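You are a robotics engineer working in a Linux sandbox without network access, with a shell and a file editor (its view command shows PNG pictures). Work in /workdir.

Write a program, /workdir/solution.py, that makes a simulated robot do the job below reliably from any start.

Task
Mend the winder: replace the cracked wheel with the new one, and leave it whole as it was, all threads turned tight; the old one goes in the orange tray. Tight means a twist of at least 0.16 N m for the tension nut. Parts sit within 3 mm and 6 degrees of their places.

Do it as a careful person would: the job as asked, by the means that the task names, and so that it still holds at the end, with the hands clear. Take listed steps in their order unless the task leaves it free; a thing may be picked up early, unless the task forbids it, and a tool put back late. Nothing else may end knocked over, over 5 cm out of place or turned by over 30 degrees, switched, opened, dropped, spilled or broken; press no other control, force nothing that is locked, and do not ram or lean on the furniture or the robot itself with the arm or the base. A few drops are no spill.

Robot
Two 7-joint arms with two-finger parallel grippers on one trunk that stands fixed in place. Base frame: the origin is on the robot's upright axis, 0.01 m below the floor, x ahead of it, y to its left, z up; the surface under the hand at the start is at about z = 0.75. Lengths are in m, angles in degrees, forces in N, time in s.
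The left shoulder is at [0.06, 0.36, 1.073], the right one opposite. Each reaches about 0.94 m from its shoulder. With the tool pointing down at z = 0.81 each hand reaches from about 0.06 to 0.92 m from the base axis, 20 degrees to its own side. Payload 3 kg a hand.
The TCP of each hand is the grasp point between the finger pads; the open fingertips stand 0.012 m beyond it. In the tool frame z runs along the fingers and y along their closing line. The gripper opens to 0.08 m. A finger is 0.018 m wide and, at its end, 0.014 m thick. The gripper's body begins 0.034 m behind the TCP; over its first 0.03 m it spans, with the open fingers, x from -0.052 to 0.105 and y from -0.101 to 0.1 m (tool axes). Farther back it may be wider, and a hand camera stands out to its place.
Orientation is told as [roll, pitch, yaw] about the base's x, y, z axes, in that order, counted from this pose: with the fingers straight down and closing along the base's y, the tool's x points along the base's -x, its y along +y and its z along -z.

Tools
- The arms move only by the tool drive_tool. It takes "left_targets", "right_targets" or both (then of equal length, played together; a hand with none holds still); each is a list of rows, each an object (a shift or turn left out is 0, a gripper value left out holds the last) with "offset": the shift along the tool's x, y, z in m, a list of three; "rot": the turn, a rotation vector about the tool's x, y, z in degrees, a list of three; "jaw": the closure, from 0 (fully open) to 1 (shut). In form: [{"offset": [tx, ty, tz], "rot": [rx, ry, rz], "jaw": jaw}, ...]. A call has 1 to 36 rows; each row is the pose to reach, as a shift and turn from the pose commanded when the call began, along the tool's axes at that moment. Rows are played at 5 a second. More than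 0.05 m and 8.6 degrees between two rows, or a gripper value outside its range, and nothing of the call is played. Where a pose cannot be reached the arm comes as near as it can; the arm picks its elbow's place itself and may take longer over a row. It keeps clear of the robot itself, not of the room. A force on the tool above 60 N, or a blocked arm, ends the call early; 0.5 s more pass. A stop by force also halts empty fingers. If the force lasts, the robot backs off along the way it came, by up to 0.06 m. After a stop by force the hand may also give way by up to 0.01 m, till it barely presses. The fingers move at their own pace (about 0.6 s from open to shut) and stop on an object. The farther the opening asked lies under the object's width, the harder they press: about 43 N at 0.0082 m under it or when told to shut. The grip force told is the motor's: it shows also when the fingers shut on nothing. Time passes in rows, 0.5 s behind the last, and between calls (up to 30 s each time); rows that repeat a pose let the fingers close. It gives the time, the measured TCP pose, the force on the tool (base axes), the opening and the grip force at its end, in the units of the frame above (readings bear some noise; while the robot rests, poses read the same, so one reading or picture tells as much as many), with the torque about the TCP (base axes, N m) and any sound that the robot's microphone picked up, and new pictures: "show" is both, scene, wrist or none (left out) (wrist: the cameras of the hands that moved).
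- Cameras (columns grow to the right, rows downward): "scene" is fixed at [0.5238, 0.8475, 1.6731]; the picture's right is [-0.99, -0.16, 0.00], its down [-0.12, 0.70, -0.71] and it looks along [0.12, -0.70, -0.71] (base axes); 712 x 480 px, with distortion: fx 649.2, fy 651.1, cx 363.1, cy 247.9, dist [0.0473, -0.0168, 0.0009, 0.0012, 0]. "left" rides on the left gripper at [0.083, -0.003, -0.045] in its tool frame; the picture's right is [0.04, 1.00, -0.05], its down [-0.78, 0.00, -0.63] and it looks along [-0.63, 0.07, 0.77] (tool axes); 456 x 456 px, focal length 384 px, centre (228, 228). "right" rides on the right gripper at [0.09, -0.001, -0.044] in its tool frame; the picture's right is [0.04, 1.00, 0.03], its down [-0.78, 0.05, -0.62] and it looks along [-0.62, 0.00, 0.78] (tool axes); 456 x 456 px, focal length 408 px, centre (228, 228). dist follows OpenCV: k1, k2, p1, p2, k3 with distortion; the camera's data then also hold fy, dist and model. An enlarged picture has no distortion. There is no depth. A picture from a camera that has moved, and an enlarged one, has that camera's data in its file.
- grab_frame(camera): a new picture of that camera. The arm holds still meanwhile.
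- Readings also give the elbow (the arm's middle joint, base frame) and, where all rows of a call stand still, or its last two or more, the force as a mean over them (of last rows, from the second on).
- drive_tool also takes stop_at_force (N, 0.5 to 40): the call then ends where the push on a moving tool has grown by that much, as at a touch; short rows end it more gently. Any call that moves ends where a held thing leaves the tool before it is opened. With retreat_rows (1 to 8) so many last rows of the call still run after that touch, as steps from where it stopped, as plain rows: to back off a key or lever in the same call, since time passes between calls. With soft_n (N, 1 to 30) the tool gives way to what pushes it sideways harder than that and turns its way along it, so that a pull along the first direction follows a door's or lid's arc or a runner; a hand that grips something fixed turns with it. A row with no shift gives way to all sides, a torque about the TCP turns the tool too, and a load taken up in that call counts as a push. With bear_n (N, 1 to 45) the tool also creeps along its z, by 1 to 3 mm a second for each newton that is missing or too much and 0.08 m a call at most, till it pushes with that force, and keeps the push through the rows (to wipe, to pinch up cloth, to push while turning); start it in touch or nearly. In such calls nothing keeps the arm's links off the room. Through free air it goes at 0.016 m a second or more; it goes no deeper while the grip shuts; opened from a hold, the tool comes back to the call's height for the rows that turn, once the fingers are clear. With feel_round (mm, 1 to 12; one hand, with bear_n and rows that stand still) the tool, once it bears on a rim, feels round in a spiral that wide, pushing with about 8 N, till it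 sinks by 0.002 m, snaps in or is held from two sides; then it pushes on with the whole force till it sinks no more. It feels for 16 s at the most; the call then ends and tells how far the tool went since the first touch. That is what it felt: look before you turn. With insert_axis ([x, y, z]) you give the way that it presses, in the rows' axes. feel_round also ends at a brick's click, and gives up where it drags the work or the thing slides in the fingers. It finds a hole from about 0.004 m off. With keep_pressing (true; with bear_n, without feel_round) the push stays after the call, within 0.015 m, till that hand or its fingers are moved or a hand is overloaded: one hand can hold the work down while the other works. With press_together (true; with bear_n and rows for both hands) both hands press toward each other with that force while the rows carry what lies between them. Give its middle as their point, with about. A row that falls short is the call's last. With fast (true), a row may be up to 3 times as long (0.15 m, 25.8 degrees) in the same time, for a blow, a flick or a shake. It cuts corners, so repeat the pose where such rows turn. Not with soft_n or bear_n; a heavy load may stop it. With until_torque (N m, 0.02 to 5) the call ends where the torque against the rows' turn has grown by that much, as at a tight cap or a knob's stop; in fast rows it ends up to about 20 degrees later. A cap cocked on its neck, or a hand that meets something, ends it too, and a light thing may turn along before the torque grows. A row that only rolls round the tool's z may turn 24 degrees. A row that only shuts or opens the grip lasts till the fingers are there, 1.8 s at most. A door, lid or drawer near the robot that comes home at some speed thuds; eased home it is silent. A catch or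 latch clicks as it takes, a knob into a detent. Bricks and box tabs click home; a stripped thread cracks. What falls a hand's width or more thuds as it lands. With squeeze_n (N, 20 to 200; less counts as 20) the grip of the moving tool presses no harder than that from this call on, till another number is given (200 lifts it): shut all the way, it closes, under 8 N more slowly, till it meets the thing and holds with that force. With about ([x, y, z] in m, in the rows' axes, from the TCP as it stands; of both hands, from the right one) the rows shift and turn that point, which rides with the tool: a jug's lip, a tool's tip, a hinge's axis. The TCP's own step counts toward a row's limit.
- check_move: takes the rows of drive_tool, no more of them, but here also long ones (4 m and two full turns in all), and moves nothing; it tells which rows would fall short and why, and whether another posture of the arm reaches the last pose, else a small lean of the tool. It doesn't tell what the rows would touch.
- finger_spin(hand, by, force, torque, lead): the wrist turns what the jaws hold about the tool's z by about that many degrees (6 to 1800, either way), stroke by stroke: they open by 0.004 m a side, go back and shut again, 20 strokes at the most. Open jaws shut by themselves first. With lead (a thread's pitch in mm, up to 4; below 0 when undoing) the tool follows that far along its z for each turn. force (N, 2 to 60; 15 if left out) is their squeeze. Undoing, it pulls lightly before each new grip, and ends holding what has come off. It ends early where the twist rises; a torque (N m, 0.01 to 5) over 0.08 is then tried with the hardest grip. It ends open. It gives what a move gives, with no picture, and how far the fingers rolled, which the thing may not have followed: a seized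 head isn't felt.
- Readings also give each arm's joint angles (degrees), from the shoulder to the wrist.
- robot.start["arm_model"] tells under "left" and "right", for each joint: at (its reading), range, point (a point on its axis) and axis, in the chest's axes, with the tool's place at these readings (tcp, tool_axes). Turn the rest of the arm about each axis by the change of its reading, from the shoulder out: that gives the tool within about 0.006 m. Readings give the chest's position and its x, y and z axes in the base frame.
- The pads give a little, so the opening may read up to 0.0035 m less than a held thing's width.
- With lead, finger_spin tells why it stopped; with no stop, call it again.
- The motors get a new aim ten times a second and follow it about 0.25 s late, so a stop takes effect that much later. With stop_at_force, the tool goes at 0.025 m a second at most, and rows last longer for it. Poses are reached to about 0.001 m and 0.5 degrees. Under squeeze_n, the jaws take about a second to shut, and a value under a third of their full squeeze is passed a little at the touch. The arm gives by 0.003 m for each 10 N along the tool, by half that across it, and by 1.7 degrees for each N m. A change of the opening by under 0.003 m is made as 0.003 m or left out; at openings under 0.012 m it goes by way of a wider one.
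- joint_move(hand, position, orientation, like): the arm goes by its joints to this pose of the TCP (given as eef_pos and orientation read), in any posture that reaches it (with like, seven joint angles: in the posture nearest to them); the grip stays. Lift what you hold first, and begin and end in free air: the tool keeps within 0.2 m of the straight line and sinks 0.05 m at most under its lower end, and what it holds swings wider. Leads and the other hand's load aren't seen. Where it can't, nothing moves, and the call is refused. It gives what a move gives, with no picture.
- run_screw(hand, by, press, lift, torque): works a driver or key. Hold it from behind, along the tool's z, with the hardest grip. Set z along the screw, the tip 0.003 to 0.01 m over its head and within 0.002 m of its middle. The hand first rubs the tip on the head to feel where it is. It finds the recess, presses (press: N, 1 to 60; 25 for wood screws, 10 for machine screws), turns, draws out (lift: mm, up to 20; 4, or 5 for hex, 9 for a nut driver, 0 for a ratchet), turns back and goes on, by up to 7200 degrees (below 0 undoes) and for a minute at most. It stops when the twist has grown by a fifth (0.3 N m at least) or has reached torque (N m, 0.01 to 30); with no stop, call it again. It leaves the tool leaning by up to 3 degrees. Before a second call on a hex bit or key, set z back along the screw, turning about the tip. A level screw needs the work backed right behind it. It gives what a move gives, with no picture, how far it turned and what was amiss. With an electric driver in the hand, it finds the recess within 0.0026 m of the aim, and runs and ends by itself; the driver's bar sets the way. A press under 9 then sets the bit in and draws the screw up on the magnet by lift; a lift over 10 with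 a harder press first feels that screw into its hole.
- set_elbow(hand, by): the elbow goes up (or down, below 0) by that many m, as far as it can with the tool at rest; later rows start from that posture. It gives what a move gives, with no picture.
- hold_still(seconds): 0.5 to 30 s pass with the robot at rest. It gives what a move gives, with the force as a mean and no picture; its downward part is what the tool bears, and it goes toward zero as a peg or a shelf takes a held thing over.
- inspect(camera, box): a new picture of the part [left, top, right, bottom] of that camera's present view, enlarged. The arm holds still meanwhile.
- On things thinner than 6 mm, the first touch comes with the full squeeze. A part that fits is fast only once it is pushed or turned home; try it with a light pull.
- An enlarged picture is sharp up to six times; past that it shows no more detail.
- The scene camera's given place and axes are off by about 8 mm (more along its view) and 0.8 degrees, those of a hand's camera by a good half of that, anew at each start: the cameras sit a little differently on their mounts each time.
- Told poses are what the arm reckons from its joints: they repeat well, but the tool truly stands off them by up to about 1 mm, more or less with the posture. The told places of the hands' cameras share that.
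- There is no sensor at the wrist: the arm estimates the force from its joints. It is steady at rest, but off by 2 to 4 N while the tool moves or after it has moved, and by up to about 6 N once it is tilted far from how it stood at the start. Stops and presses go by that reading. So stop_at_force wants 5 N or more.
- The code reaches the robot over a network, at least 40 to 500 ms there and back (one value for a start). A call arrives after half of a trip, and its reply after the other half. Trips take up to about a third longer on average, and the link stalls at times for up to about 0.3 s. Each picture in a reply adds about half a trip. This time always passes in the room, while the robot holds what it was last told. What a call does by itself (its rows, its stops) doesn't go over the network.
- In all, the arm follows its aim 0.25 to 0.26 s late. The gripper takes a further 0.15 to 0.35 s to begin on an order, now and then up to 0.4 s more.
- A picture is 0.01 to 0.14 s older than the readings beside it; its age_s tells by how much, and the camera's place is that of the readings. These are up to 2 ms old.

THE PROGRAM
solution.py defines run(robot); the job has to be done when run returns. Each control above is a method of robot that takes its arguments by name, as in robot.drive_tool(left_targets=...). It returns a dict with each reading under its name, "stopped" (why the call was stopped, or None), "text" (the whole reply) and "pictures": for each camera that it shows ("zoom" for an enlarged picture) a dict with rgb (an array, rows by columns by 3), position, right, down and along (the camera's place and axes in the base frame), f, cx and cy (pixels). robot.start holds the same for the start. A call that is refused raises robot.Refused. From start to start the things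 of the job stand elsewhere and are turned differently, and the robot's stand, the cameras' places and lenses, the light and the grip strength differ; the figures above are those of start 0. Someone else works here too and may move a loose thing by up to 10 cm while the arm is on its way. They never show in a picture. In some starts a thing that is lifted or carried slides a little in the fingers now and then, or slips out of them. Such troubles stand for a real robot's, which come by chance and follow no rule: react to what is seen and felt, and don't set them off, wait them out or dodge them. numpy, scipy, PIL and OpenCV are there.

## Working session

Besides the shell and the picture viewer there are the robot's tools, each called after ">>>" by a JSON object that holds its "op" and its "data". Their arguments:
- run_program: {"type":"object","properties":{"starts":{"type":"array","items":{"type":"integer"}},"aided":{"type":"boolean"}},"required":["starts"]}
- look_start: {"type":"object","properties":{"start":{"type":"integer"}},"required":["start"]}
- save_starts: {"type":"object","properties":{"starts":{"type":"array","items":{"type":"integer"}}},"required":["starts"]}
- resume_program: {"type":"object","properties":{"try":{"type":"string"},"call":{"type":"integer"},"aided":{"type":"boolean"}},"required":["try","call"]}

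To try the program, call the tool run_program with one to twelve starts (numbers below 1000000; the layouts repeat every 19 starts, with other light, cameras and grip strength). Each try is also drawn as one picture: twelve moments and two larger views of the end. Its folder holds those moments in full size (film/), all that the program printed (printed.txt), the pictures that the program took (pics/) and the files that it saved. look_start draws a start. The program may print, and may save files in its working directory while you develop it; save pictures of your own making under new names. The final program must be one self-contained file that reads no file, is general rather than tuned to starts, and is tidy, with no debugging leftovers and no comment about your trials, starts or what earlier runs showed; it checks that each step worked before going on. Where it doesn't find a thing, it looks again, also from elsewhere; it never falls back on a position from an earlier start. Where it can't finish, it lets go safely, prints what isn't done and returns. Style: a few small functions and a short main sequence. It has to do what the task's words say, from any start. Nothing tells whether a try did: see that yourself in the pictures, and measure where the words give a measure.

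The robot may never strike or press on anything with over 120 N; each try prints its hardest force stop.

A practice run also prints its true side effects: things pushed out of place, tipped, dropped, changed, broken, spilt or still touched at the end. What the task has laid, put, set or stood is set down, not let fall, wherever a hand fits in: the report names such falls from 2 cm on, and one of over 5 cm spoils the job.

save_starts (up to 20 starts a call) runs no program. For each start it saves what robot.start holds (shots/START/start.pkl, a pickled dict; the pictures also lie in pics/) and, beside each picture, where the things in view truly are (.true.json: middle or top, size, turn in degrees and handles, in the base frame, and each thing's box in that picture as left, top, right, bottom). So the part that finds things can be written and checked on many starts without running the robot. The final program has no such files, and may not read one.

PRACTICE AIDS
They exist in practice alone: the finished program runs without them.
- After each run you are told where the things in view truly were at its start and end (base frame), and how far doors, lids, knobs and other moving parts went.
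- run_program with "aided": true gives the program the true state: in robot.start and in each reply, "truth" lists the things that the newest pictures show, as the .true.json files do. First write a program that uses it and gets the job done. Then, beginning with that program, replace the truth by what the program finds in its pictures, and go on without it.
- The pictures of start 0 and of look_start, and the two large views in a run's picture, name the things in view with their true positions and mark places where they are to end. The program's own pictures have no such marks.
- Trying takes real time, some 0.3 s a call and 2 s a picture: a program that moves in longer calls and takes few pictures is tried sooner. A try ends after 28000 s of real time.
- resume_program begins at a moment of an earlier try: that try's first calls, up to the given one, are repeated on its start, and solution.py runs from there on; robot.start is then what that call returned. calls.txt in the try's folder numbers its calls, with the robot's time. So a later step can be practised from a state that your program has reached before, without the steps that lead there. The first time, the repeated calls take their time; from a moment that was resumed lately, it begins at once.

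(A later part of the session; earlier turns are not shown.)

```bash
cd /workdir && mkdir -p dev && cat > dev/sum.py <<'E'
import json,sys,pickle
import numpy as np
for s in map(int,sys.argv[1:]):
    d=pickle.load(open(f'shots/{s}/start.pkl','rb'))
    T=json.load(open(f'shots/{s}/pics/000_scene.true.json'))['things']
    print('---',s,'L',d['left_eef_pos'],d['left_orientation'],'R',d['right_eef_pos'],d['right_orientation'],'cam',d['pictures']['scene']['position'],d['pictures']['scene']['rgb'].shape, 'chest',d['chest position'], d['pictures']['left']['f'],d['pictures']['right']['f'])
    for t in T:
        print('   ',t['name'],t.get('centre',t.get('top')),t['size'],t['yaw'],t.get('tilt'),t.get('foot_top_z'))
E
python3 dev/sum.py $(seq 0 18)
cat > dev/mont.py <<'E'
import sys,cv2,numpy as np
def montage(ims,cols,scale=1.0,labels=None):
    h=max(i.shape[0] for i in ims);w=max(i.shape[1] for i in ims)
    rows=-(-len(ims)//cols)
    M=np.zeros((rows*h,cols*w,3),np.uint8)
    for k,i in enumerate(ims):
        r,c=divmod(k,cols);M[r*h:r*h+i.shape[0],c*w:c*w+i.shape[1]]=i
        if labels: cv2.putText(M,str(labels[k]),(c*w+4,r*h+16),0,0.55,(0,255,255),2)
    return cv2.resize(M,None,fx=scale,fy=scale,interpolation=cv2.INTER_AREA if scale<1 else cv2.INTER_CUBIC)
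if __name__=='__main__':
    out,cols,scale=sys.argv[1],int(sys.argv[2]),float(sys.argv[3])
    fs=sys.argv[4:]
    cv2.imwrite(out,montage([cv2.imread(f) for f in fs],cols,scale,[f.replace('shots/','').replace('/pics','').replace('.png','')[-28:] for f in fs]))
E
python3 dev/mont.py dev/m1.png 3 0.9 $(for s in 1 2 3 4 5 6 7 8 9; do echo shots/$s/pics/000_scene.png; done)
python3 dev/mont.py dev/m2.png 3 0.9 $(for s in $(seq 10 18); do echo shots/$s/pics/000_scene.png; done)
```

```text
--- 0 L [0.6473, 0.2318, 1.1093] [0.0, 0.0, 0.0] R [0.4994, -0.2268, 1.0352] [0.0, 0.0, -0.1] cam [0.5238 0.8475 1.6731] (480, 712, 3) chest [0.0, 0.0002, 1.0731] 383.8 408.3
    bobbin winder [0.659, -0.044, 0.796] [0.176, 0.084, 0.093] -59.0 0 [0.75, 0.843]
    new wheel [0.712, -0.176, 0.756] [0.035, 0.035, 0.012] -62.0 0 [0.75, 0.762]
    pressure disc [0.659, -0.044, 0.813] [0.03, 0.028, 0.007] -59.0 0 [0.809, 0.817]
    tension spring [0.659, -0.044, 0.825] [0.015, 0.015, 0.017] -59.0 0 [0.817, 0.833]
    tension nut [0.659, -0.044, 0.841] [0.026, 0.026, 0.014] -59.0 0 [0.834, 0.848]
    cracked wheel [0.659, -0.044, 0.803] [0.035, 0.035, 0.012] -59.0 0 [0.797, 0.809]
    orange tray [0.67, 0.192, 0.754] [0.095, 0.079] -114.0 None None
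    orange tray [0.67, 0.192, 0.762] [0.109, 0.094, 0.024] -114.0 0 [0.75, 0.774]
    binding nut [0.699, 0.396, 0.774] [0.024, 0.024, 0.014] -104.0 0 [0.767, 0.78]
    binding strip [0.81, 0.369, 0.771] [0.056, 0.026, 0.008] -104.0 0 [0.767, 0.775]
    card rest [0.77, 0.427, 0.758] [0.147, 0.266, 0.017] -104.0 0 [0.75, 0.767]
    cream cotton swatch [0.722, 0.488, 0.768] [0.056, 0.145, 0.003] -104.0 0 [0.767, 0.77]
--- 1 L [0.6185, 0.2495, 1.0823] [0.0, 0.0, -0.1] R [0.5228, -0.1804, 1.0628] [0.0, 0.0, -0.1] cam [0.15   0.5631 1.4249] (480, 712, 3) chest [-0.0001, 0.0, 1.0729] 419.5 400.8
    bobbin winder [0.738, -0.065, 0.792] [0.183, 0.087, 0.097] -111.0 0 [0.744, 0.841]
    new wheel [0.505, 0.0, 0.75] [0.037, 0.037, 0.013] -137.0 0 [0.744, 0.756]
    pressure disc [0.738, -0.065, 0.809] [0.031, 0.029, 0.008] -111.0 0 [0.806, 0.813]
    tension spring [0.738, -0.065, 0.822] [0.016, 0.015, 0.017] -111.0 0 [0.813, 0.831]
    tension nut [0.738, -0.065, 0.838] [0.027, 0.027, 0.014] -111.0 0 [0.831, 0.845]
    cracked wheel [0.738, -0.065, 0.799] [0.037, 0.037, 0.013] -111.0 0 [0.793, 0.806]
    orange tray [0.59, 0.22, 0.748] [0.094, 0.082] -87.0 None None
    orange tray [0.59, 0.22, 0.757] [0.107, 0.097, 0.025] -87.0 0 [0.744, 0.769]
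    binding strip [0.613, 0.384, 0.765] [0.054, 0.025, 0.008] -122.0 0 [0.761, 0.769]
    purple lining swatch [0.693, 0.439, 0.763] [0.056, 0.085, 0.003] -122.0 0 [0.761, 0.764]
    card rest [0.589, 0.452, 0.752] [0.139, 0.293, 0.017] -122.0 0 [0.744, 0.761]
--- 2 L [0.4409, 0.3597, 1.0987] [0.0, 0.0, 0.1] R [0.508, -0.1435, 1.1002] [0.0, -0.1, 0.1] cam [0.359  0.5712 1.5757] (480, 712, 3) chest [-0.0001, 0.0, 1.0729] 409.9 414.0
    bobbin winder [0.763, 0.165, 0.801] [0.201, 0.095, 0.106] -86.0 0 [0.747, 0.854]
    new wheel [0.812, -0.033, 0.754] [0.04, 0.04, 0.014] -18.0 0 [0.747, 0.761]
    pressure disc [0.763, 0.165, 0.819] [0.034, 0.032, 0.008] -86.0 0 [0.815, 0.824]
    tension spring [0.763, 0.165, 0.833] [0.018, 0.017, 0.019] -86.0 0 [0.824, 0.843]
    tension nut [0.763, 0.165, 0.851] [0.03, 0.03, 0.016] -86.0 0 [0.843, 0.859]
    cracked wheel [0.763, 0.165, 0.808] [0.04, 0.04, 0.014] -86.0 0 [0.801, 0.815]
    orange tray [0.687, 0.377, 0.751] [0.092, 0.077] -96.0 None None
    binding nut [0.613, 0.566, 0.771] [0.026, 0.026, 0.014] -88.0 0 [0.764, 0.778]
    orange tray [0.687, 0.377, 0.76] [0.105, 0.091, 0.025] -96.0 0 [0.747, 0.772]
--- 3 L [0.5609, 0.2024, 1.0713] [0.0, 0.0, 0.0] R [0.6255, -0.2365, 1.0739] [0.0, 0.0, -0.1] cam [ 0.1836 -0.5862  1.3338] (480, 712, 3) chest [-0.0, 0.0001, 1.073] 414.1 472.4
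    bobbin winder [0.667, -0.032, 0.8] [0.2, 0.095, 0.106] -96.0 0 [0.747, 0.853]
    new wheel [0.602, -0.227, 0.754] [0.04, 0.04, 0.014] 111.0 0 [0.747, 0.761]
    pressure disc [0.667, -0.032, 0.818] [0.034, 0.032, 0.008] -96.0 0 [0.814, 0.823]
    tension spring [0.667, -0.032, 0.832] [0.017, 0.017, 0.019] -96.0 0 [0.823, 0.842]
    tension nut [0.667, -0.032, 0.85] [0.029, 0.029, 0.016] -96.0 0 [0.842, 0.858]
    cracked wheel [0.667, -0.032, 0.807] [0.04, 0.04, 0.014] -96.0 0 [0.801, 0.814]
    orange tray [0.654, 0.175, 0.751] [0.1, 0.075] -96.0 None None
    orange tray [0.654, 0.175, 0.76] [0.115, 0.089, 0.026] -96.0 0 [0.747, 0.773]
    binding nut [0.623, 0.404, 0.77] [0.027, 0.027, 0.015] -113.0 0 [0.763, 0.778]
    binding strip [0.729, 0.36, 0.766] [0.054, 0.025, 0.007] -113.0 0 [0.763, 0.77]
    card rest [0.697, 0.42, 0.755] [0.133, 0.268, 0.016] -113.0 0 [0.747, 0.763]
    cream cotton swatch [0.657, 0.483, 0.764] [0.056, 0.145, 0.003] -113.0 0 [0.763, 0.766]
    purple lining swatch [0.794, 0.426, 0.764] [0.056, 0.085, 0.003] -113.0 0 [0.763, 0.766]
--- 4 L [0.5454, 0.2561, 1.0635] [0.0, 0.1, 0.0] R [0.5693, -0.2558, 1.064] [0.0, 0.0, 0.0] cam [-0.2454  0.2511  1.6757] (480, 712, 3) chest [0.0002, -0.0001, 1.073] 381.8 379.8
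    bobbin winder [0.617, 0.012, 0.786] [0.191, 0.09, 0.101] -55.0 0 [0.736, 0.837]
    new wheel [0.65, -0.219, 0.742] [0.038, 0.038, 0.013] -125.0 0 [0.736, 0.749]
    pressure disc [0.617, 0.012, 0.804] [0.032, 0.031, 0.008] -55.0 0 [0.8, 0.808]
    tension spring [0.617, 0.012, 0.817] [0.017, 0.016, 0.018] -55.0 0 [0.808, 0.826]
    tension nut [0.617, 0.012, 0.834] [0.028, 0.028, 0.015] -55.0 0 [0.827, 0.842]
    cracked wheel [0.617, 0.012, 0.793] [0.038, 0.038, 0.013] -55.0 0 [0.787, 0.8]
    orange tray [0.57, 0.212, 0.74] [0.099, 0.08] -86.0 None None
    orange tray [0.57, 0.212, 0.749] [0.114, 0.094, 0.026] -86.0 0 [0.736, 0.762]
    binding nut [0.473, 0.384, 0.76] [0.026, 0.026, 0.015] -76.0 0 [0.752, 0.767]
    binding strip [0.582, 0.411, 0.756] [0.056, 0.026, 0.009] -76.0 0 [0.752, 0.761]
    card rest [0.521, 0.445, 0.744] [0.149, 0.264, 0.016] -76.0 0 [0.736, 0.752]
    cone holder [0.779, -0.429, 0.752] [0.039, 0.037, 0.033] -42.0 0 [0.736, 0.769]
--- 5 L [0.5422, 0.2233, 1.1037] [-0.1, -0.1, 0.0] R [0.5074, -0.1908, 1.0785] [0.0, 0.0, 0.0] cam [ 0.5302 -0.6796  1.3233] (480, 712, 3) chest [0.0003, -0.0001, 1.0731] 430.5 450.1
    bobbin winder [0.421, 0.009, 0.784] [0.195, 0.092, 0.103] -80.0 0 [0.733, 0.836]
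    new wheel [0.646, -0.092, 0.74] [0.039, 0.039, 0.013] 167.0 0 [0.733, 0.746]
    pressure disc [0.421, 0.009, 0.803] [0.033, 0.031, 0.008] -80.0 0 [0.799, 0.807]
    tension spring [0.421, 0.009, 0.816] [0.017, 0.016, 0.018] -80.0 0 [0.807, 0.825]
    tension nut [0.421, 0.009, 0.833] [0.029, 0.029, 0.015] -80.0 0 [0.826, 0.841]
    cracked wheel [0.421, 0.009, 0.792] [0.039, 0.039, 0.013] -80.0 0 [0.785, 0.799]
    orange tray [0.574, 0.131, 0.737] [0.101, 0.077] -112.0 None None
    orange tray [0.574, 0.131, 0.745] [0.116, 0.091, 0.024] -112.0 0 [0.733, 0.757]
    cone holder [0.662, -0.369, 0.751] [0.041, 0.039, 0.036] -110.0 0 [0.733, 0.769]
    binding nut [0.419, 0.398, 0.756] [0.023, 0.023, 0.013] -67.0 0 [0.749, 0.762]
    binding strip [0.533, 0.446, 0.753] [0.054, 0.025, 0.008] -67.0 0 [0.749, 0.757]
    leaflet [0.842, 0.148, 0.863] [0.412, 0.189, 0.26] -70.0 0 [0.733, 0.993]
    card rest [0.463, 0.464, 0.741] [0.137, 0.289, 0.016] -67.0 0 [0.733, 0.749]
--- 6 L [0.4498, 0.2956, 1.0477] [0.0, 0.0, 0.0] R [0.5079, -0.1479, 1.0102] [0.0, 0.0, -0.1] cam [0.4004 0.5682 1.5082] (480, 712, 3) chest [-0.0001, -0.0001, 1.0728] 421.6 387.2
    bobbin winder [0.754, 0.055, 0.796] [0.19, 0.09, 0.1] -82.0 0 [0.746, 0.846]
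    new wheel [0.608, 0.122, 0.753] [0.038, 0.038, 0.013] 69.0 0 [0.746, 0.759]
    pressure disc [0.754, 0.055, 0.814] [0.032, 0.03, 0.008] -82.0 0 [0.81, 0.818]
    tension spring [0.754, 0.055, 0.827] [0.017, 0.016, 0.018] -82.0 0 [0.818, 0.836]
    tension nut [0.754, 0.055, 0.844] [0.028, 0.028, 0.015] -82.0 0 [0.836, 0.851]
    cracked wheel [0.754, 0.055, 0.804] [0.038, 0.038, 0.013] -82.0 0 [0.797, 0.81]
    orange tray [0.623, 0.251, 0.75] [0.102, 0.072] -88.0 None None
    binding nut [0.526, 0.465, 0.77] [0.027, 0.027, 0.015] -104.0 0 [0.762, 0.777]
    orange tray [0.623, 0.251, 0.76] [0.116, 0.085, 0.027] -88.0 0 [0.746, 0.773]
    binding strip [0.635, 0.438, 0.766] [0.054, 0.025, 0.008] -104.0 0 [0.762, 0.771]
    card rest [0.595, 0.492, 0.754] [0.133, 0.263, 0.016] -104.0 0 [0.746, 0.762]
    cream cotton swatch [0.547, 0.548, 0.764] [0.056, 0.145, 0.003] -104.0 0 [0.762, 0.765]
    purple lining swatch [0.688, 0.513, 0.764] [0.056, 0.085, 0.003] -104.0 0 [0.762, 0.765]
--- 7 L [0.5412, 0.4425, 1.0792] [0.0, 0.0, 0.0] R [0.4851, 0.0017, 1.0728] [0.0, 0.0, 0.0] cam [ 0.4844 -0.3736  1.3745] (480, 712, 3) chest [-0.0001, -0.0002, 1.0729] 455.8 413.7
    bobbin winder [0.646, 0.209, 0.792] [0.189, 0.089, 0.1] -30.0 0 [0.742, 0.841]
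    new wheel [0.716, 0.065, 0.748] [0.038, 0.038, 0.013] -106.0 0 [0.742, 0.755]
    pressure disc [0.646, 0.209, 0.809] [0.032, 0.03, 0.008] -30.0 0 [0.805, 0.813]
    tension spring [0.646, 0.209, 0.822] [0.017, 0.016, 0.018] -30.0 0 [0.813, 0.831]
    tension nut [0.646, 0.209, 0.839] [0.028, 0.028, 0.015] -30.0 0 [0.831, 0.846]
    cracked wheel [0.646, 0.209, 0.799] [0.038, 0.038, 0.013] -30.0 0 [0.792, 0.805]
    orange tray [0.565, 0.382, 0.745] [0.095, 0.079] -63.0 None None
    binding strip [0.55, 0.543, 0.761] [0.052, 0.024, 0.008] -99.0 0 [0.757, 0.764]
    orange tray [0.565, 0.382, 0.754] [0.109, 0.093, 0.024] -63.0 0 [0.742, 0.766]
    card rest [0.506, 0.596, 0.749] [0.143, 0.267, 0.015] -99.0 0 [0.742, 0.757]
    purple lining swatch [0.598, 0.629, 0.758] [0.056, 0.085, 0.003] -99.0 0 [0.757, 0.76]
    cream cotton swatch [0.452, 0.651, 0.758] [0.056, 0.145, 0.003] -99.0 0 [0.757, 0.76]
--- 8 L [0.6226, 0.1772, 1.0113] [0.0, 0.0, 0.0] R [0.4427, -0.3393, 1.0713] [0.0, 0.0, 0.0] cam [ 0.5192 -0.7491  1.3784] (480, 712, 3) chest [-0.0001, -0.0001, 1.0731] 439.3 436.0
    bobbin winder [0.658, -0.181, 0.791] [0.199, 0.094, 0.105] -79.0 0 [0.739, 0.844]
    new wheel [0.829, -0.185, 0.745] [0.04, 0.04, 0.014] -161.0 0 [0.739, 0.752]
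    pressure disc [0.658, -0.181, 0.81] [0.033, 0.032, 0.008] -79.0 0 [0.806, 0.814]
    tension spring [0.658, -0.181, 0.823] [0.017, 0.016, 0.019] -79.0 0 [0.814, 0.833]
    tension nut [0.658, -0.181, 0.841] [0.029, 0.029, 0.016] -79.0 0 [0.833, 0.849]
    cracked wheel [0.658, -0.181, 0.799] [0.04, 0.04, 0.014] -79.0 0 [0.792, 0.806]
    orange tray [0.682, 0.057, 0.742] [0.1, 0.072] -100.0 None None
    binding nut [0.71, 0.235, 0.763] [0.027, 0.027, 0.015] -124.0 0 [0.756, 0.771]
    orange tray [0.682, 0.057, 0.75] [0.115, 0.086, 0.023] -100.0 0 [0.739, 0.762]
    binding strip [0.808, 0.168, 0.76] [0.055, 0.026, 0.008] -124.0 0 [0.756, 0.764]
    card rest [0.79, 0.238, 0.747] [0.147, 0.278, 0.017] -124.0 0 [0.739, 0.756]
    cream cotton swatch [0.764, 0.313, 0.757] [0.056, 0.145, 0.003] -124.0 0 [0.756, 0.759]
    purple lining swatch [0.891, 0.226, 0.757] [0.056, 0.085, 0.003] -124.0 0 [0.756, 0.759]
    swatch book back [0.807, 0.469, 0.761] [0.073, 0.197, 0.045] -91.0 0 [0.739, 0.783]
--- 9 L [0.481, 0.2577, 1.0633] [0.0, 0.0, -0.1] R [0.6293, -0.283, 0.9952] [0.0, 0.0, 0.0] cam [ 0.1323 -0.12    1.9645] (480, 712, 3) chest [-0.0001, -0.0, 1.073] 377.9 425.1
    bobbin winder [0.603, 0.007, 0.787] [0.186, 0.088, 0.099] -91.0 0 [0.738, 0.836]
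    new wheel [0.634, -0.146, 0.744] [0.037, 0.037, 0.013] -168.0 0 [0.738, 0.751]
    pressure disc [0.603, 0.007, 0.805] [0.031, 0.03, 0.008] -91.0 0 [0.801, 0.809]
    tension nut [0.603, 0.007, 0.834] [0.027, 0.027, 0.015] -91.0 0 [0.827, 0.841]
    cracked wheel [0.603, 0.007, 0.794] [0.037, 0.037, 0.013] -91.0 0 [0.788, 0.801]
    orange tray [0.639, 0.209, 0.742] [0.1, 0.074] -74.0 None None
    cone holder [0.7, -0.514, 0.755] [0.039, 0.037, 0.035] -101.0 0 [0.738, 0.773]
    orange tray [0.639, 0.209, 0.75] [0.115, 0.088, 0.024] -74.0 0 [0.738, 0.762]
    binding nut [0.604, 0.432, 0.762] [0.027, 0.027, 0.015] -107.0 0 [0.755, 0.77]
    cone holder [0.827, -0.531, 0.755] [0.039, 0.037, 0.035] -101.0 0 [0.738, 0.773]
    cone pad [0.698, -0.587, 0.742] [0.051, 0.048, 0.007] -92.0 0 [0.738, 0.745]
    binding strip [0.713, 0.398, 0.759] [0.054, 0.025, 0.008] -107.0 0 [0.755, 0.763]
    card rest [0.676, 0.454, 0.746] [0.134, 0.266, 0.017] -107.0 0 [0.738, 0.755]
    cream cotton swatch [0.63, 0.514, 0.756] [0.056, 0.145, 0.003] -107.0 0 [0.755, 0.758]
    cone pad [0.788, -0.59, 0.742] [0.051, 0.048, 0.007] -92.0 0 [0.738, 0.745]
    leaflet [0.879, 0.054, 0.875] [0.433, 0.199, 0.274] -93.0 0 [0.738, 1.012]
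--- 10 L [0.5599, 0.2133, 1.0928] [0.1, 0.1, -0.1] R [0.618, -0.2978, 1.0905] [0.0, 0.0, -0.1] cam [ 0.528  -0.6846  1.3332] (480, 712, 3) chest [-0.0, -0.0, 1.0731] 440.4 452.4
    bobbin winder [0.772, -0.077, 0.793] [0.203, 0.096, 0.107] -110.0 0 [0.739, 0.846]
    new wheel [0.774, -0.247, 0.746] [0.041, 0.041, 0.014] 125.0 0 [0.739, 0.753]
    pressure disc [0.772, -0.077, 0.812] [0.034, 0.033, 0.009] -110.0 0 [0.807, 0.816]
    tension spring [0.772, -0.077, 0.826] [0.018, 0.017, 0.019] -110.0 0 [0.816, 0.835]
    tension nut [0.772, -0.077, 0.844] [0.03, 0.03, 0.016] -110.0 0 [0.836, 0.852]
    cracked wheel [0.772, -0.077, 0.801] [0.041, 0.041, 0.014] -110.0 0 [0.794, 0.807]
    orange tray [0.744, 0.141, 0.743] [0.092, 0.078] -71.0 None None
    binding nut [0.674, 0.33, 0.762] [0.026, 0.026, 0.015] -120.0 0 [0.755, 0.77]
    orange tray [0.744, 0.141, 0.751] [0.106, 0.092, 0.023] -71.0 0 [0.739, 0.762]
    binding strip [0.779, 0.27, 0.759] [0.054, 0.025, 0.008] -120.0 0 [0.755, 0.763]
    card rest [0.753, 0.337, 0.747] [0.142, 0.284, 0.016] -120.0 0 [0.739, 0.755]
    cream cotton swatch [0.719, 0.409, 0.756] [0.056, 0.145, 0.003] -120.0 0 [0.755, 0.758]
--- 11 L [0.568, 0.3022, 1.0391] [0.1, 0.1, -0.2] R [0.485, -0.1964, 0.991] [0.0, -0.1, 0.2] cam [ 0.4333 -0.3323  1.5476] (480, 712, 3) chest [0.0001, 0.0001, 1.073] 453.0 393.4
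    bobbin winder [0.723, -0.009, 0.781] [0.191, 0.091, 0.101] -93.0 0 [0.73, 0.831]
    new wheel [0.845, 0.081, 0.737] [0.038, 0.038, 0.013] 155.0 0 [0.73, 0.743]
    pressure disc [0.723, -0.009, 0.799] [0.032, 0.031, 0.008] -93.0 0 [0.795, 0.803]
    tension spring [0.723, -0.009, 0.812] [0.017, 0.016, 0.018] -93.0 0 [0.803, 0.821]
    tension nut [0.723, -0.009, 0.829] [0.028, 0.028, 0.015] -93.0 0 [0.821, 0.836]
    cracked wheel [0.723, -0.009, 0.788] [0.038, 0.038, 0.013] -93.0 0 [0.782, 0.795]
    orange tray [0.766, 0.177, 0.734] [0.091, 0.08] -81.0 None None
    binding nut [0.718, 0.357, 0.753] [0.026, 0.026, 0.014] -123.0 0 [0.746, 0.761]
    cream cotton swatch [0.769, 0.433, 0.748] [0.056, 0.145, 0.003] -123.0 0 [0.746, 0.749]
    binding strip [0.815, 0.293, 0.75] [0.053, 0.025, 0.009] -123.0 0 [0.746, 0.755]
    orange tray [0.766, 0.177, 0.742] [0.104, 0.095, 0.024] -81.0 0 [0.73, 0.754]
    card rest [0.796, 0.36, 0.738] [0.142, 0.269, 0.016] -123.0 0 [0.73, 0.746]
    purple lining swatch [0.893, 0.351, 0.748] [0.056, 0.085, 0.003] -123.0 0 [0.746, 0.749]
--- 12 L [0.5866, 0.0398, 1.0574] [0.0, 0.0, 0.0] R [0.3729, -0.3835, 1.0219] [0.0, 0.0, 0.1] cam [ 0.2844 -0.6234  1.551 ] (480, 712, 3) chest [0.0002, 0.0002, 1.073] 375.2 393.0
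    bobbin winder [0.677, -0.276, 0.795] [0.193, 0.091, 0.102] -74.0 0 [0.744, 0.846]
    new wheel [0.621, -0.498, 0.751] [0.039, 0.039, 0.013] -136.0 0 [0.744, 0.757]
    pressure disc [0.677, -0.276, 0.813] [0.032, 0.031, 0.008] -74.0 0 [0.809, 0.817]
    tension spring [0.677, -0.276, 0.826] [0.017, 0.016, 0.018] -74.0 0 [0.817, 0.835]
    tension nut [0.677, -0.276, 0.843] [0.028, 0.028, 0.015] -74.0 0 [0.836, 0.851]
    cracked wheel [0.677, -0.276, 0.802] [0.039, 0.039, 0.013] -74.0 0 [0.796, 0.809]
    orange tray [0.666, -0.041, 0.748] [0.094, 0.08] -87.0 None None
    binding nut [0.697, 0.127, 0.767] [0.023, 0.023, 0.013] -100.0 0 [0.761, 0.774]
    orange tray [0.666, -0.041, 0.756] [0.108, 0.095, 0.024] -87.0 0 [0.744, 0.768]
    cream cotton swatch [0.713, 0.217, 0.762] [0.056, 0.145, 0.003] -100.0 0 [0.761, 0.764]
    card rest [0.773, 0.16, 0.752] [0.143, 0.299, 0.017] -100.0 0 [0.744, 0.761]
    binding strip [0.823, 0.105, 0.765] [0.055, 0.026, 0.008] -100.0 0 [0.761, 0.769]
    purple lining swatch [0.876, 0.189, 0.762] [0.056, 0.085, 0.003] -100.0 0 [0.761, 0.764]
--- 13 L [0.5065, 0.2956, 1.0376] [0.0, 0.0, 0.0] R [0.5339, -0.1368, 1.0694] [-0.1, 0.1, 0.1] cam [0.7928 0.6327 1.5649] (480, 712, 3) chest [0.0001, 0.0001, 1.073] 464.9 459.0
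    bobbin winder [0.734, 0.078, 0.802] [0.204, 0.097, 0.108] -122.0 0 [0.748, 0.856]
    new wheel [0.728, -0.102, 0.755] [0.041, 0.041, 0.014] 180.0 0 [0.748, 0.762]
    pressure disc [0.734, 0.078, 0.821] [0.034, 0.033, 0.009] -122.0 0 [0.817, 0.826]
    tension spring [0.734, 0.078, 0.835] [0.018, 0.017, 0.019] -122.0 0 [0.826, 0.845]
    tension nut [0.734, 0.078, 0.854] [0.03, 0.03, 0.016] -122.0 0 [0.846, 0.862]
    cracked wheel [0.734, 0.078, 0.81] [0.041, 0.041, 0.014] -122.0 0 [0.803, 0.817]
    orange tray [0.574, 0.15, 0.752] [0.094, 0.081] -167.0 None None
    orange tray [0.574, 0.15, 0.761] [0.107, 0.095, 0.025] -167.0 0 [0.748, 0.773]
    binding nut [0.698, 0.471, 0.77] [0.024, 0.024, 0.014] -94.0 0 [0.763, 0.777]
    cone holder [0.592, -0.351, 0.765] [0.042, 0.04, 0.034] -59.0 0 [0.748, 0.782]
    card rest [0.761, 0.511, 0.756] [0.139, 0.259, 0.015] -94.0 0 [0.748, 0.763]
    binding strip [0.809, 0.464, 0.768] [0.052, 0.024, 0.009] -94.0 0 [0.763, 0.772]
--- 14 L [0.4679, 0.3623, 1.0811] [0.0, 0.0, 0.0] R [0.4073, -0.0447, 1.0617] [0.0, 0.0, 0.2] cam [ 0.4532 -0.4517  1.3881] (480, 712, 3) chest [0.0, 0.0, 1.0731] 398.8 436.1
    bobbin winder [0.703, 0.151, 0.799] [0.201, 0.095, 0.106] -114.0 0 [0.746, 0.853]
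    new wheel [0.597, 0.002, 0.753] [0.04, 0.04, 0.014] -11.0 0 [0.746, 0.76]
    pressure disc [0.703, 0.151, 0.818] [0.034, 0.032, 0.008] -114.0 0 [0.814, 0.823]
    tension spring [0.703, 0.151, 0.832] [0.018, 0.017, 0.019] -114.0 0 [0.823, 0.842]
    tension nut [0.703, 0.151, 0.85] [0.03, 0.03, 0.016] -114.0 0 [0.842, 0.858]
    cracked wheel [0.703, 0.151, 0.807] [0.04, 0.04, 0.014] -114.0 0 [0.8, 0.814]
    orange tray [0.581, 0.376, 0.75] [0.094, 0.074] -70.0 None None
    orange tray [0.581, 0.376, 0.759] [0.108, 0.088, 0.025] -70.0 0 [0.746, 0.771]
    binding nut [0.54, 0.57, 0.769] [0.024, 0.024, 0.013] -121.0 0 [0.762, 0.775]
    binding strip [0.643, 0.507, 0.766] [0.056, 0.026, 0.008] -121.0 0 [0.762, 0.77]
    card rest [0.618, 0.571, 0.754] [0.129, 0.281, 0.016] -121.0 0 [0.746, 0.762]
    cream cotton swatch [0.584, 0.641, 0.763] [0.056, 0.145, 0.003] -121.0 0 [0.762, 0.765]
    purple lining swatch [0.717, 0.56, 0.763] [0.056, 0.085, 0.003] -121.0 0 [0.762, 0.765]
--- 15 L [0.5608, 0.2635, 1.1187] [0.0, 0.0, 0.0] R [0.5721, -0.2839, 1.0602] [0.0, 0.0, 0.0] cam [0.3685 0.6148 1.3267] (480, 712, 3) chest [0.0001, 0.0001, 1.0729] 423.7 386.3
    bobbin winder [0.702, 0.011, 0.801] [0.202, 0.096, 0.107] -81.0 0 [0.748, 0.854]
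    new wheel [0.724, -0.228, 0.755] [0.04, 0.04, 0.014] 31.0 0 [0.748, 0.761]
    pressure disc [0.702, 0.011, 0.82] [0.034, 0.032, 0.009] -81.0 0 [0.816, 0.824]
    tension spring [0.702, 0.011, 0.834] [0.018, 0.017, 0.019] -81.0 0 [0.824, 0.843]
    tension nut [0.702, 0.011, 0.852] [0.03, 0.03, 0.016] -81.0 0 [0.844, 0.86]
    cracked wheel [0.702, 0.011, 0.809] [0.04, 0.04, 0.014] -81.0 0 [0.802, 0.816]
    orange tray [0.692, 0.235, 0.752] [0.1, 0.081] -97.0 None None
    binding nut [0.646, 0.364, 0.77] [0.027, 0.027, 0.015] -56.0 0 [0.762, 0.777]
    orange tray [0.692, 0.235, 0.76] [0.114, 0.096, 0.025] -97.0 0 [0.748, 0.773]
    cream cotton swatch [0.593, 0.444, 0.764] [0.056, 0.145, 0.003] -56.0 0 [0.762, 0.765]
    cone holder [0.796, -0.464, 0.765] [0.041, 0.039, 0.035] -95.0 0 [0.748, 0.783]
    card rest [0.671, 0.439, 0.755] [0.148, 0.27, 0.015] -56.0 0 [0.748, 0.762]
    binding strip [0.742, 0.429, 0.767] [0.057, 0.026, 0.008] -56.0 0 [0.762, 0.771]
--- 16 L [0.6277, 0.2531, 1.0383] [0.0, 0.0, 0.0] R [0.596, -0.315, 1.0169] [0.0, 0.0, 0.0] cam [0.1385 0.5145 1.2969] (480, 712, 3) chest [0.0001, -0.0002, 1.073] 427.3 420.4
    bobbin winder [0.555, -0.003, 0.786] [0.199, 0.094, 0.105] -54.0 0 [0.734, 0.839]
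    new wheel [0.73, -0.199, 0.741] [0.04, 0.04, 0.014] 94.0 0 [0.734, 0.747]
    pressure disc [0.555, -0.003, 0.805] [0.034, 0.032, 0.008] -54.0 0 [0.801, 0.809]
    tension spring [0.555, -0.003, 0.819] [0.017, 0.017, 0.019] -54.0 0 [0.809, 0.828]
    tension nut [0.555, -0.003, 0.836] [0.029, 0.029, 0.016] -54.0 0 [0.828, 0.844]
    cracked wheel [0.555, -0.003, 0.794] [0.04, 0.04, 0.014] -54.0 0 [0.787, 0.801]
    orange tray [0.561, 0.184, 0.738] [0.096, 0.079] -81.0 None None
    orange tray [0.561, 0.184, 0.746] [0.11, 0.094, 0.024] -81.0 0 [0.734, 0.758]
    binding strip [0.624, 0.436, 0.754] [0.055, 0.026, 0.008] -82.0 0 [0.751, 0.758]
    card rest [0.563, 0.47, 0.742] [0.133, 0.283, 0.017] -82.0 0 [0.734, 0.751]
    cone holder [0.818, -0.462, 0.752] [0.039, 0.037, 0.036] -71.0 0 [0.734, 0.769]
    cone pad [0.782, -0.572, 0.738] [0.053, 0.05, 0.009] -80.0 0 [0.734, 0.742]
    leaflet [0.883, -0.021, 0.86] [0.4, 0.183, 0.253] -92.0 0 [0.734, 0.986]
--- 17 L [0.4928, 0.194, 1.0584] [0.0, 0.0, -0.1] R [0.5307, -0.2612, 1.1077] [0.0, 0.0, 0.0] cam [0.6276 0.6364 1.361 ] (480, 712, 3) chest [0.0001, 0.0, 1.073] 448.8 411.6
    bobbin winder [0.767, -0.038, 0.794] [0.189, 0.09, 0.1] -83.0 0 [0.744, 0.844]
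    new wheel [0.78, -0.175, 0.751] [0.038, 0.038, 0.013] -114.0 0 [0.744, 0.757]
    pressure disc [0.767, -0.038, 0.812] [0.032, 0.03, 0.008] -83.0 0 [0.808, 0.816]
    tension spring [0.767, -0.038, 0.825] [0.017, 0.016, 0.018] -83.0 0 [0.816, 0.834]
    tension nut [0.767, -0.038, 0.842] [0.028, 0.028, 0.015] -83.0 0 [0.834, 0.849]
    cracked wheel [0.767, -0.038, 0.801] [0.038, 0.038, 0.013] -83.0 0 [0.795, 0.808]
    orange tray [0.751, 0.156, 0.748] [0.091, 0.076] -84.0 None None
    orange tray [0.751, 0.156, 0.758] [0.104, 0.09, 0.027] -84.0 0 [0.744, 0.771]
    binding nut [0.736, 0.332, 0.766] [0.023, 0.023, 0.013] -83.0 0 [0.759, 0.772]
    cream cotton swatch [0.726, 0.419, 0.761] [0.056, 0.145, 0.003] -83.0 0 [0.759, 0.762]
--- 18 L [0.5066, 0.1631, 1.1036] [0.0, 0.0, 0.0] R [0.5416, -0.2625, 1.0537] [0.0, 0.0, 0.1] cam [0.181  0.5593 1.4466] (480, 712, 3) chest [-0.0, -0.0, 1.0731] 449.3 444.1
    bobbin winder [0.554, -0.115, 0.8] [0.193, 0.091, 0.102] -81.0 0 [0.749, 0.851]
    new wheel [0.458, -0.052, 0.755] [0.039, 0.039, 0.013] 40.0 0 [0.749, 0.762]
    pressure disc [0.554, -0.115, 0.818] [0.033, 0.031, 0.008] -81.0 0 [0.814, 0.822]
    tension spring [0.554, -0.115, 0.831] [0.017, 0.016, 0.018] -81.0 0 [0.822, 0.84]
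    tension nut [0.554, -0.115, 0.848] [0.028, 0.028, 0.015] -81.0 0 [0.841, 0.856]
    cracked wheel [0.554, -0.115, 0.807] [0.039, 0.039, 0.013] -81.0 0 [0.801, 0.814]
    orange tray [0.586, 0.111, 0.753] [0.104, 0.08] -98.0 None None
    cone holder [0.564, -0.402, 0.765] [0.043, 0.041, 0.033] -132.0 0 [0.749, 0.782]
    orange tray [0.586, 0.111, 0.762] [0.119, 0.094, 0.026] -98.0 0 [0.749, 0.774]
    cone pad [0.567, -0.507, 0.753] [0.058, 0.055, 0.008] -95.0 0 [0.749, 0.757]
    cone holder [0.735, -0.433, 0.765] [0.043, 0.041, 0.033] -96.0 0 [0.749, 0.782]
    cone pad [0.657, -0.515, 0.753] [0.058, 0.055, 0.008] -95.0 0 [0.749, 0.757]
    cone pad [0.559, -0.596, 0.753] [0.058, 0.055, 0.008] -95.0 0 [0.749, 0.757]
```

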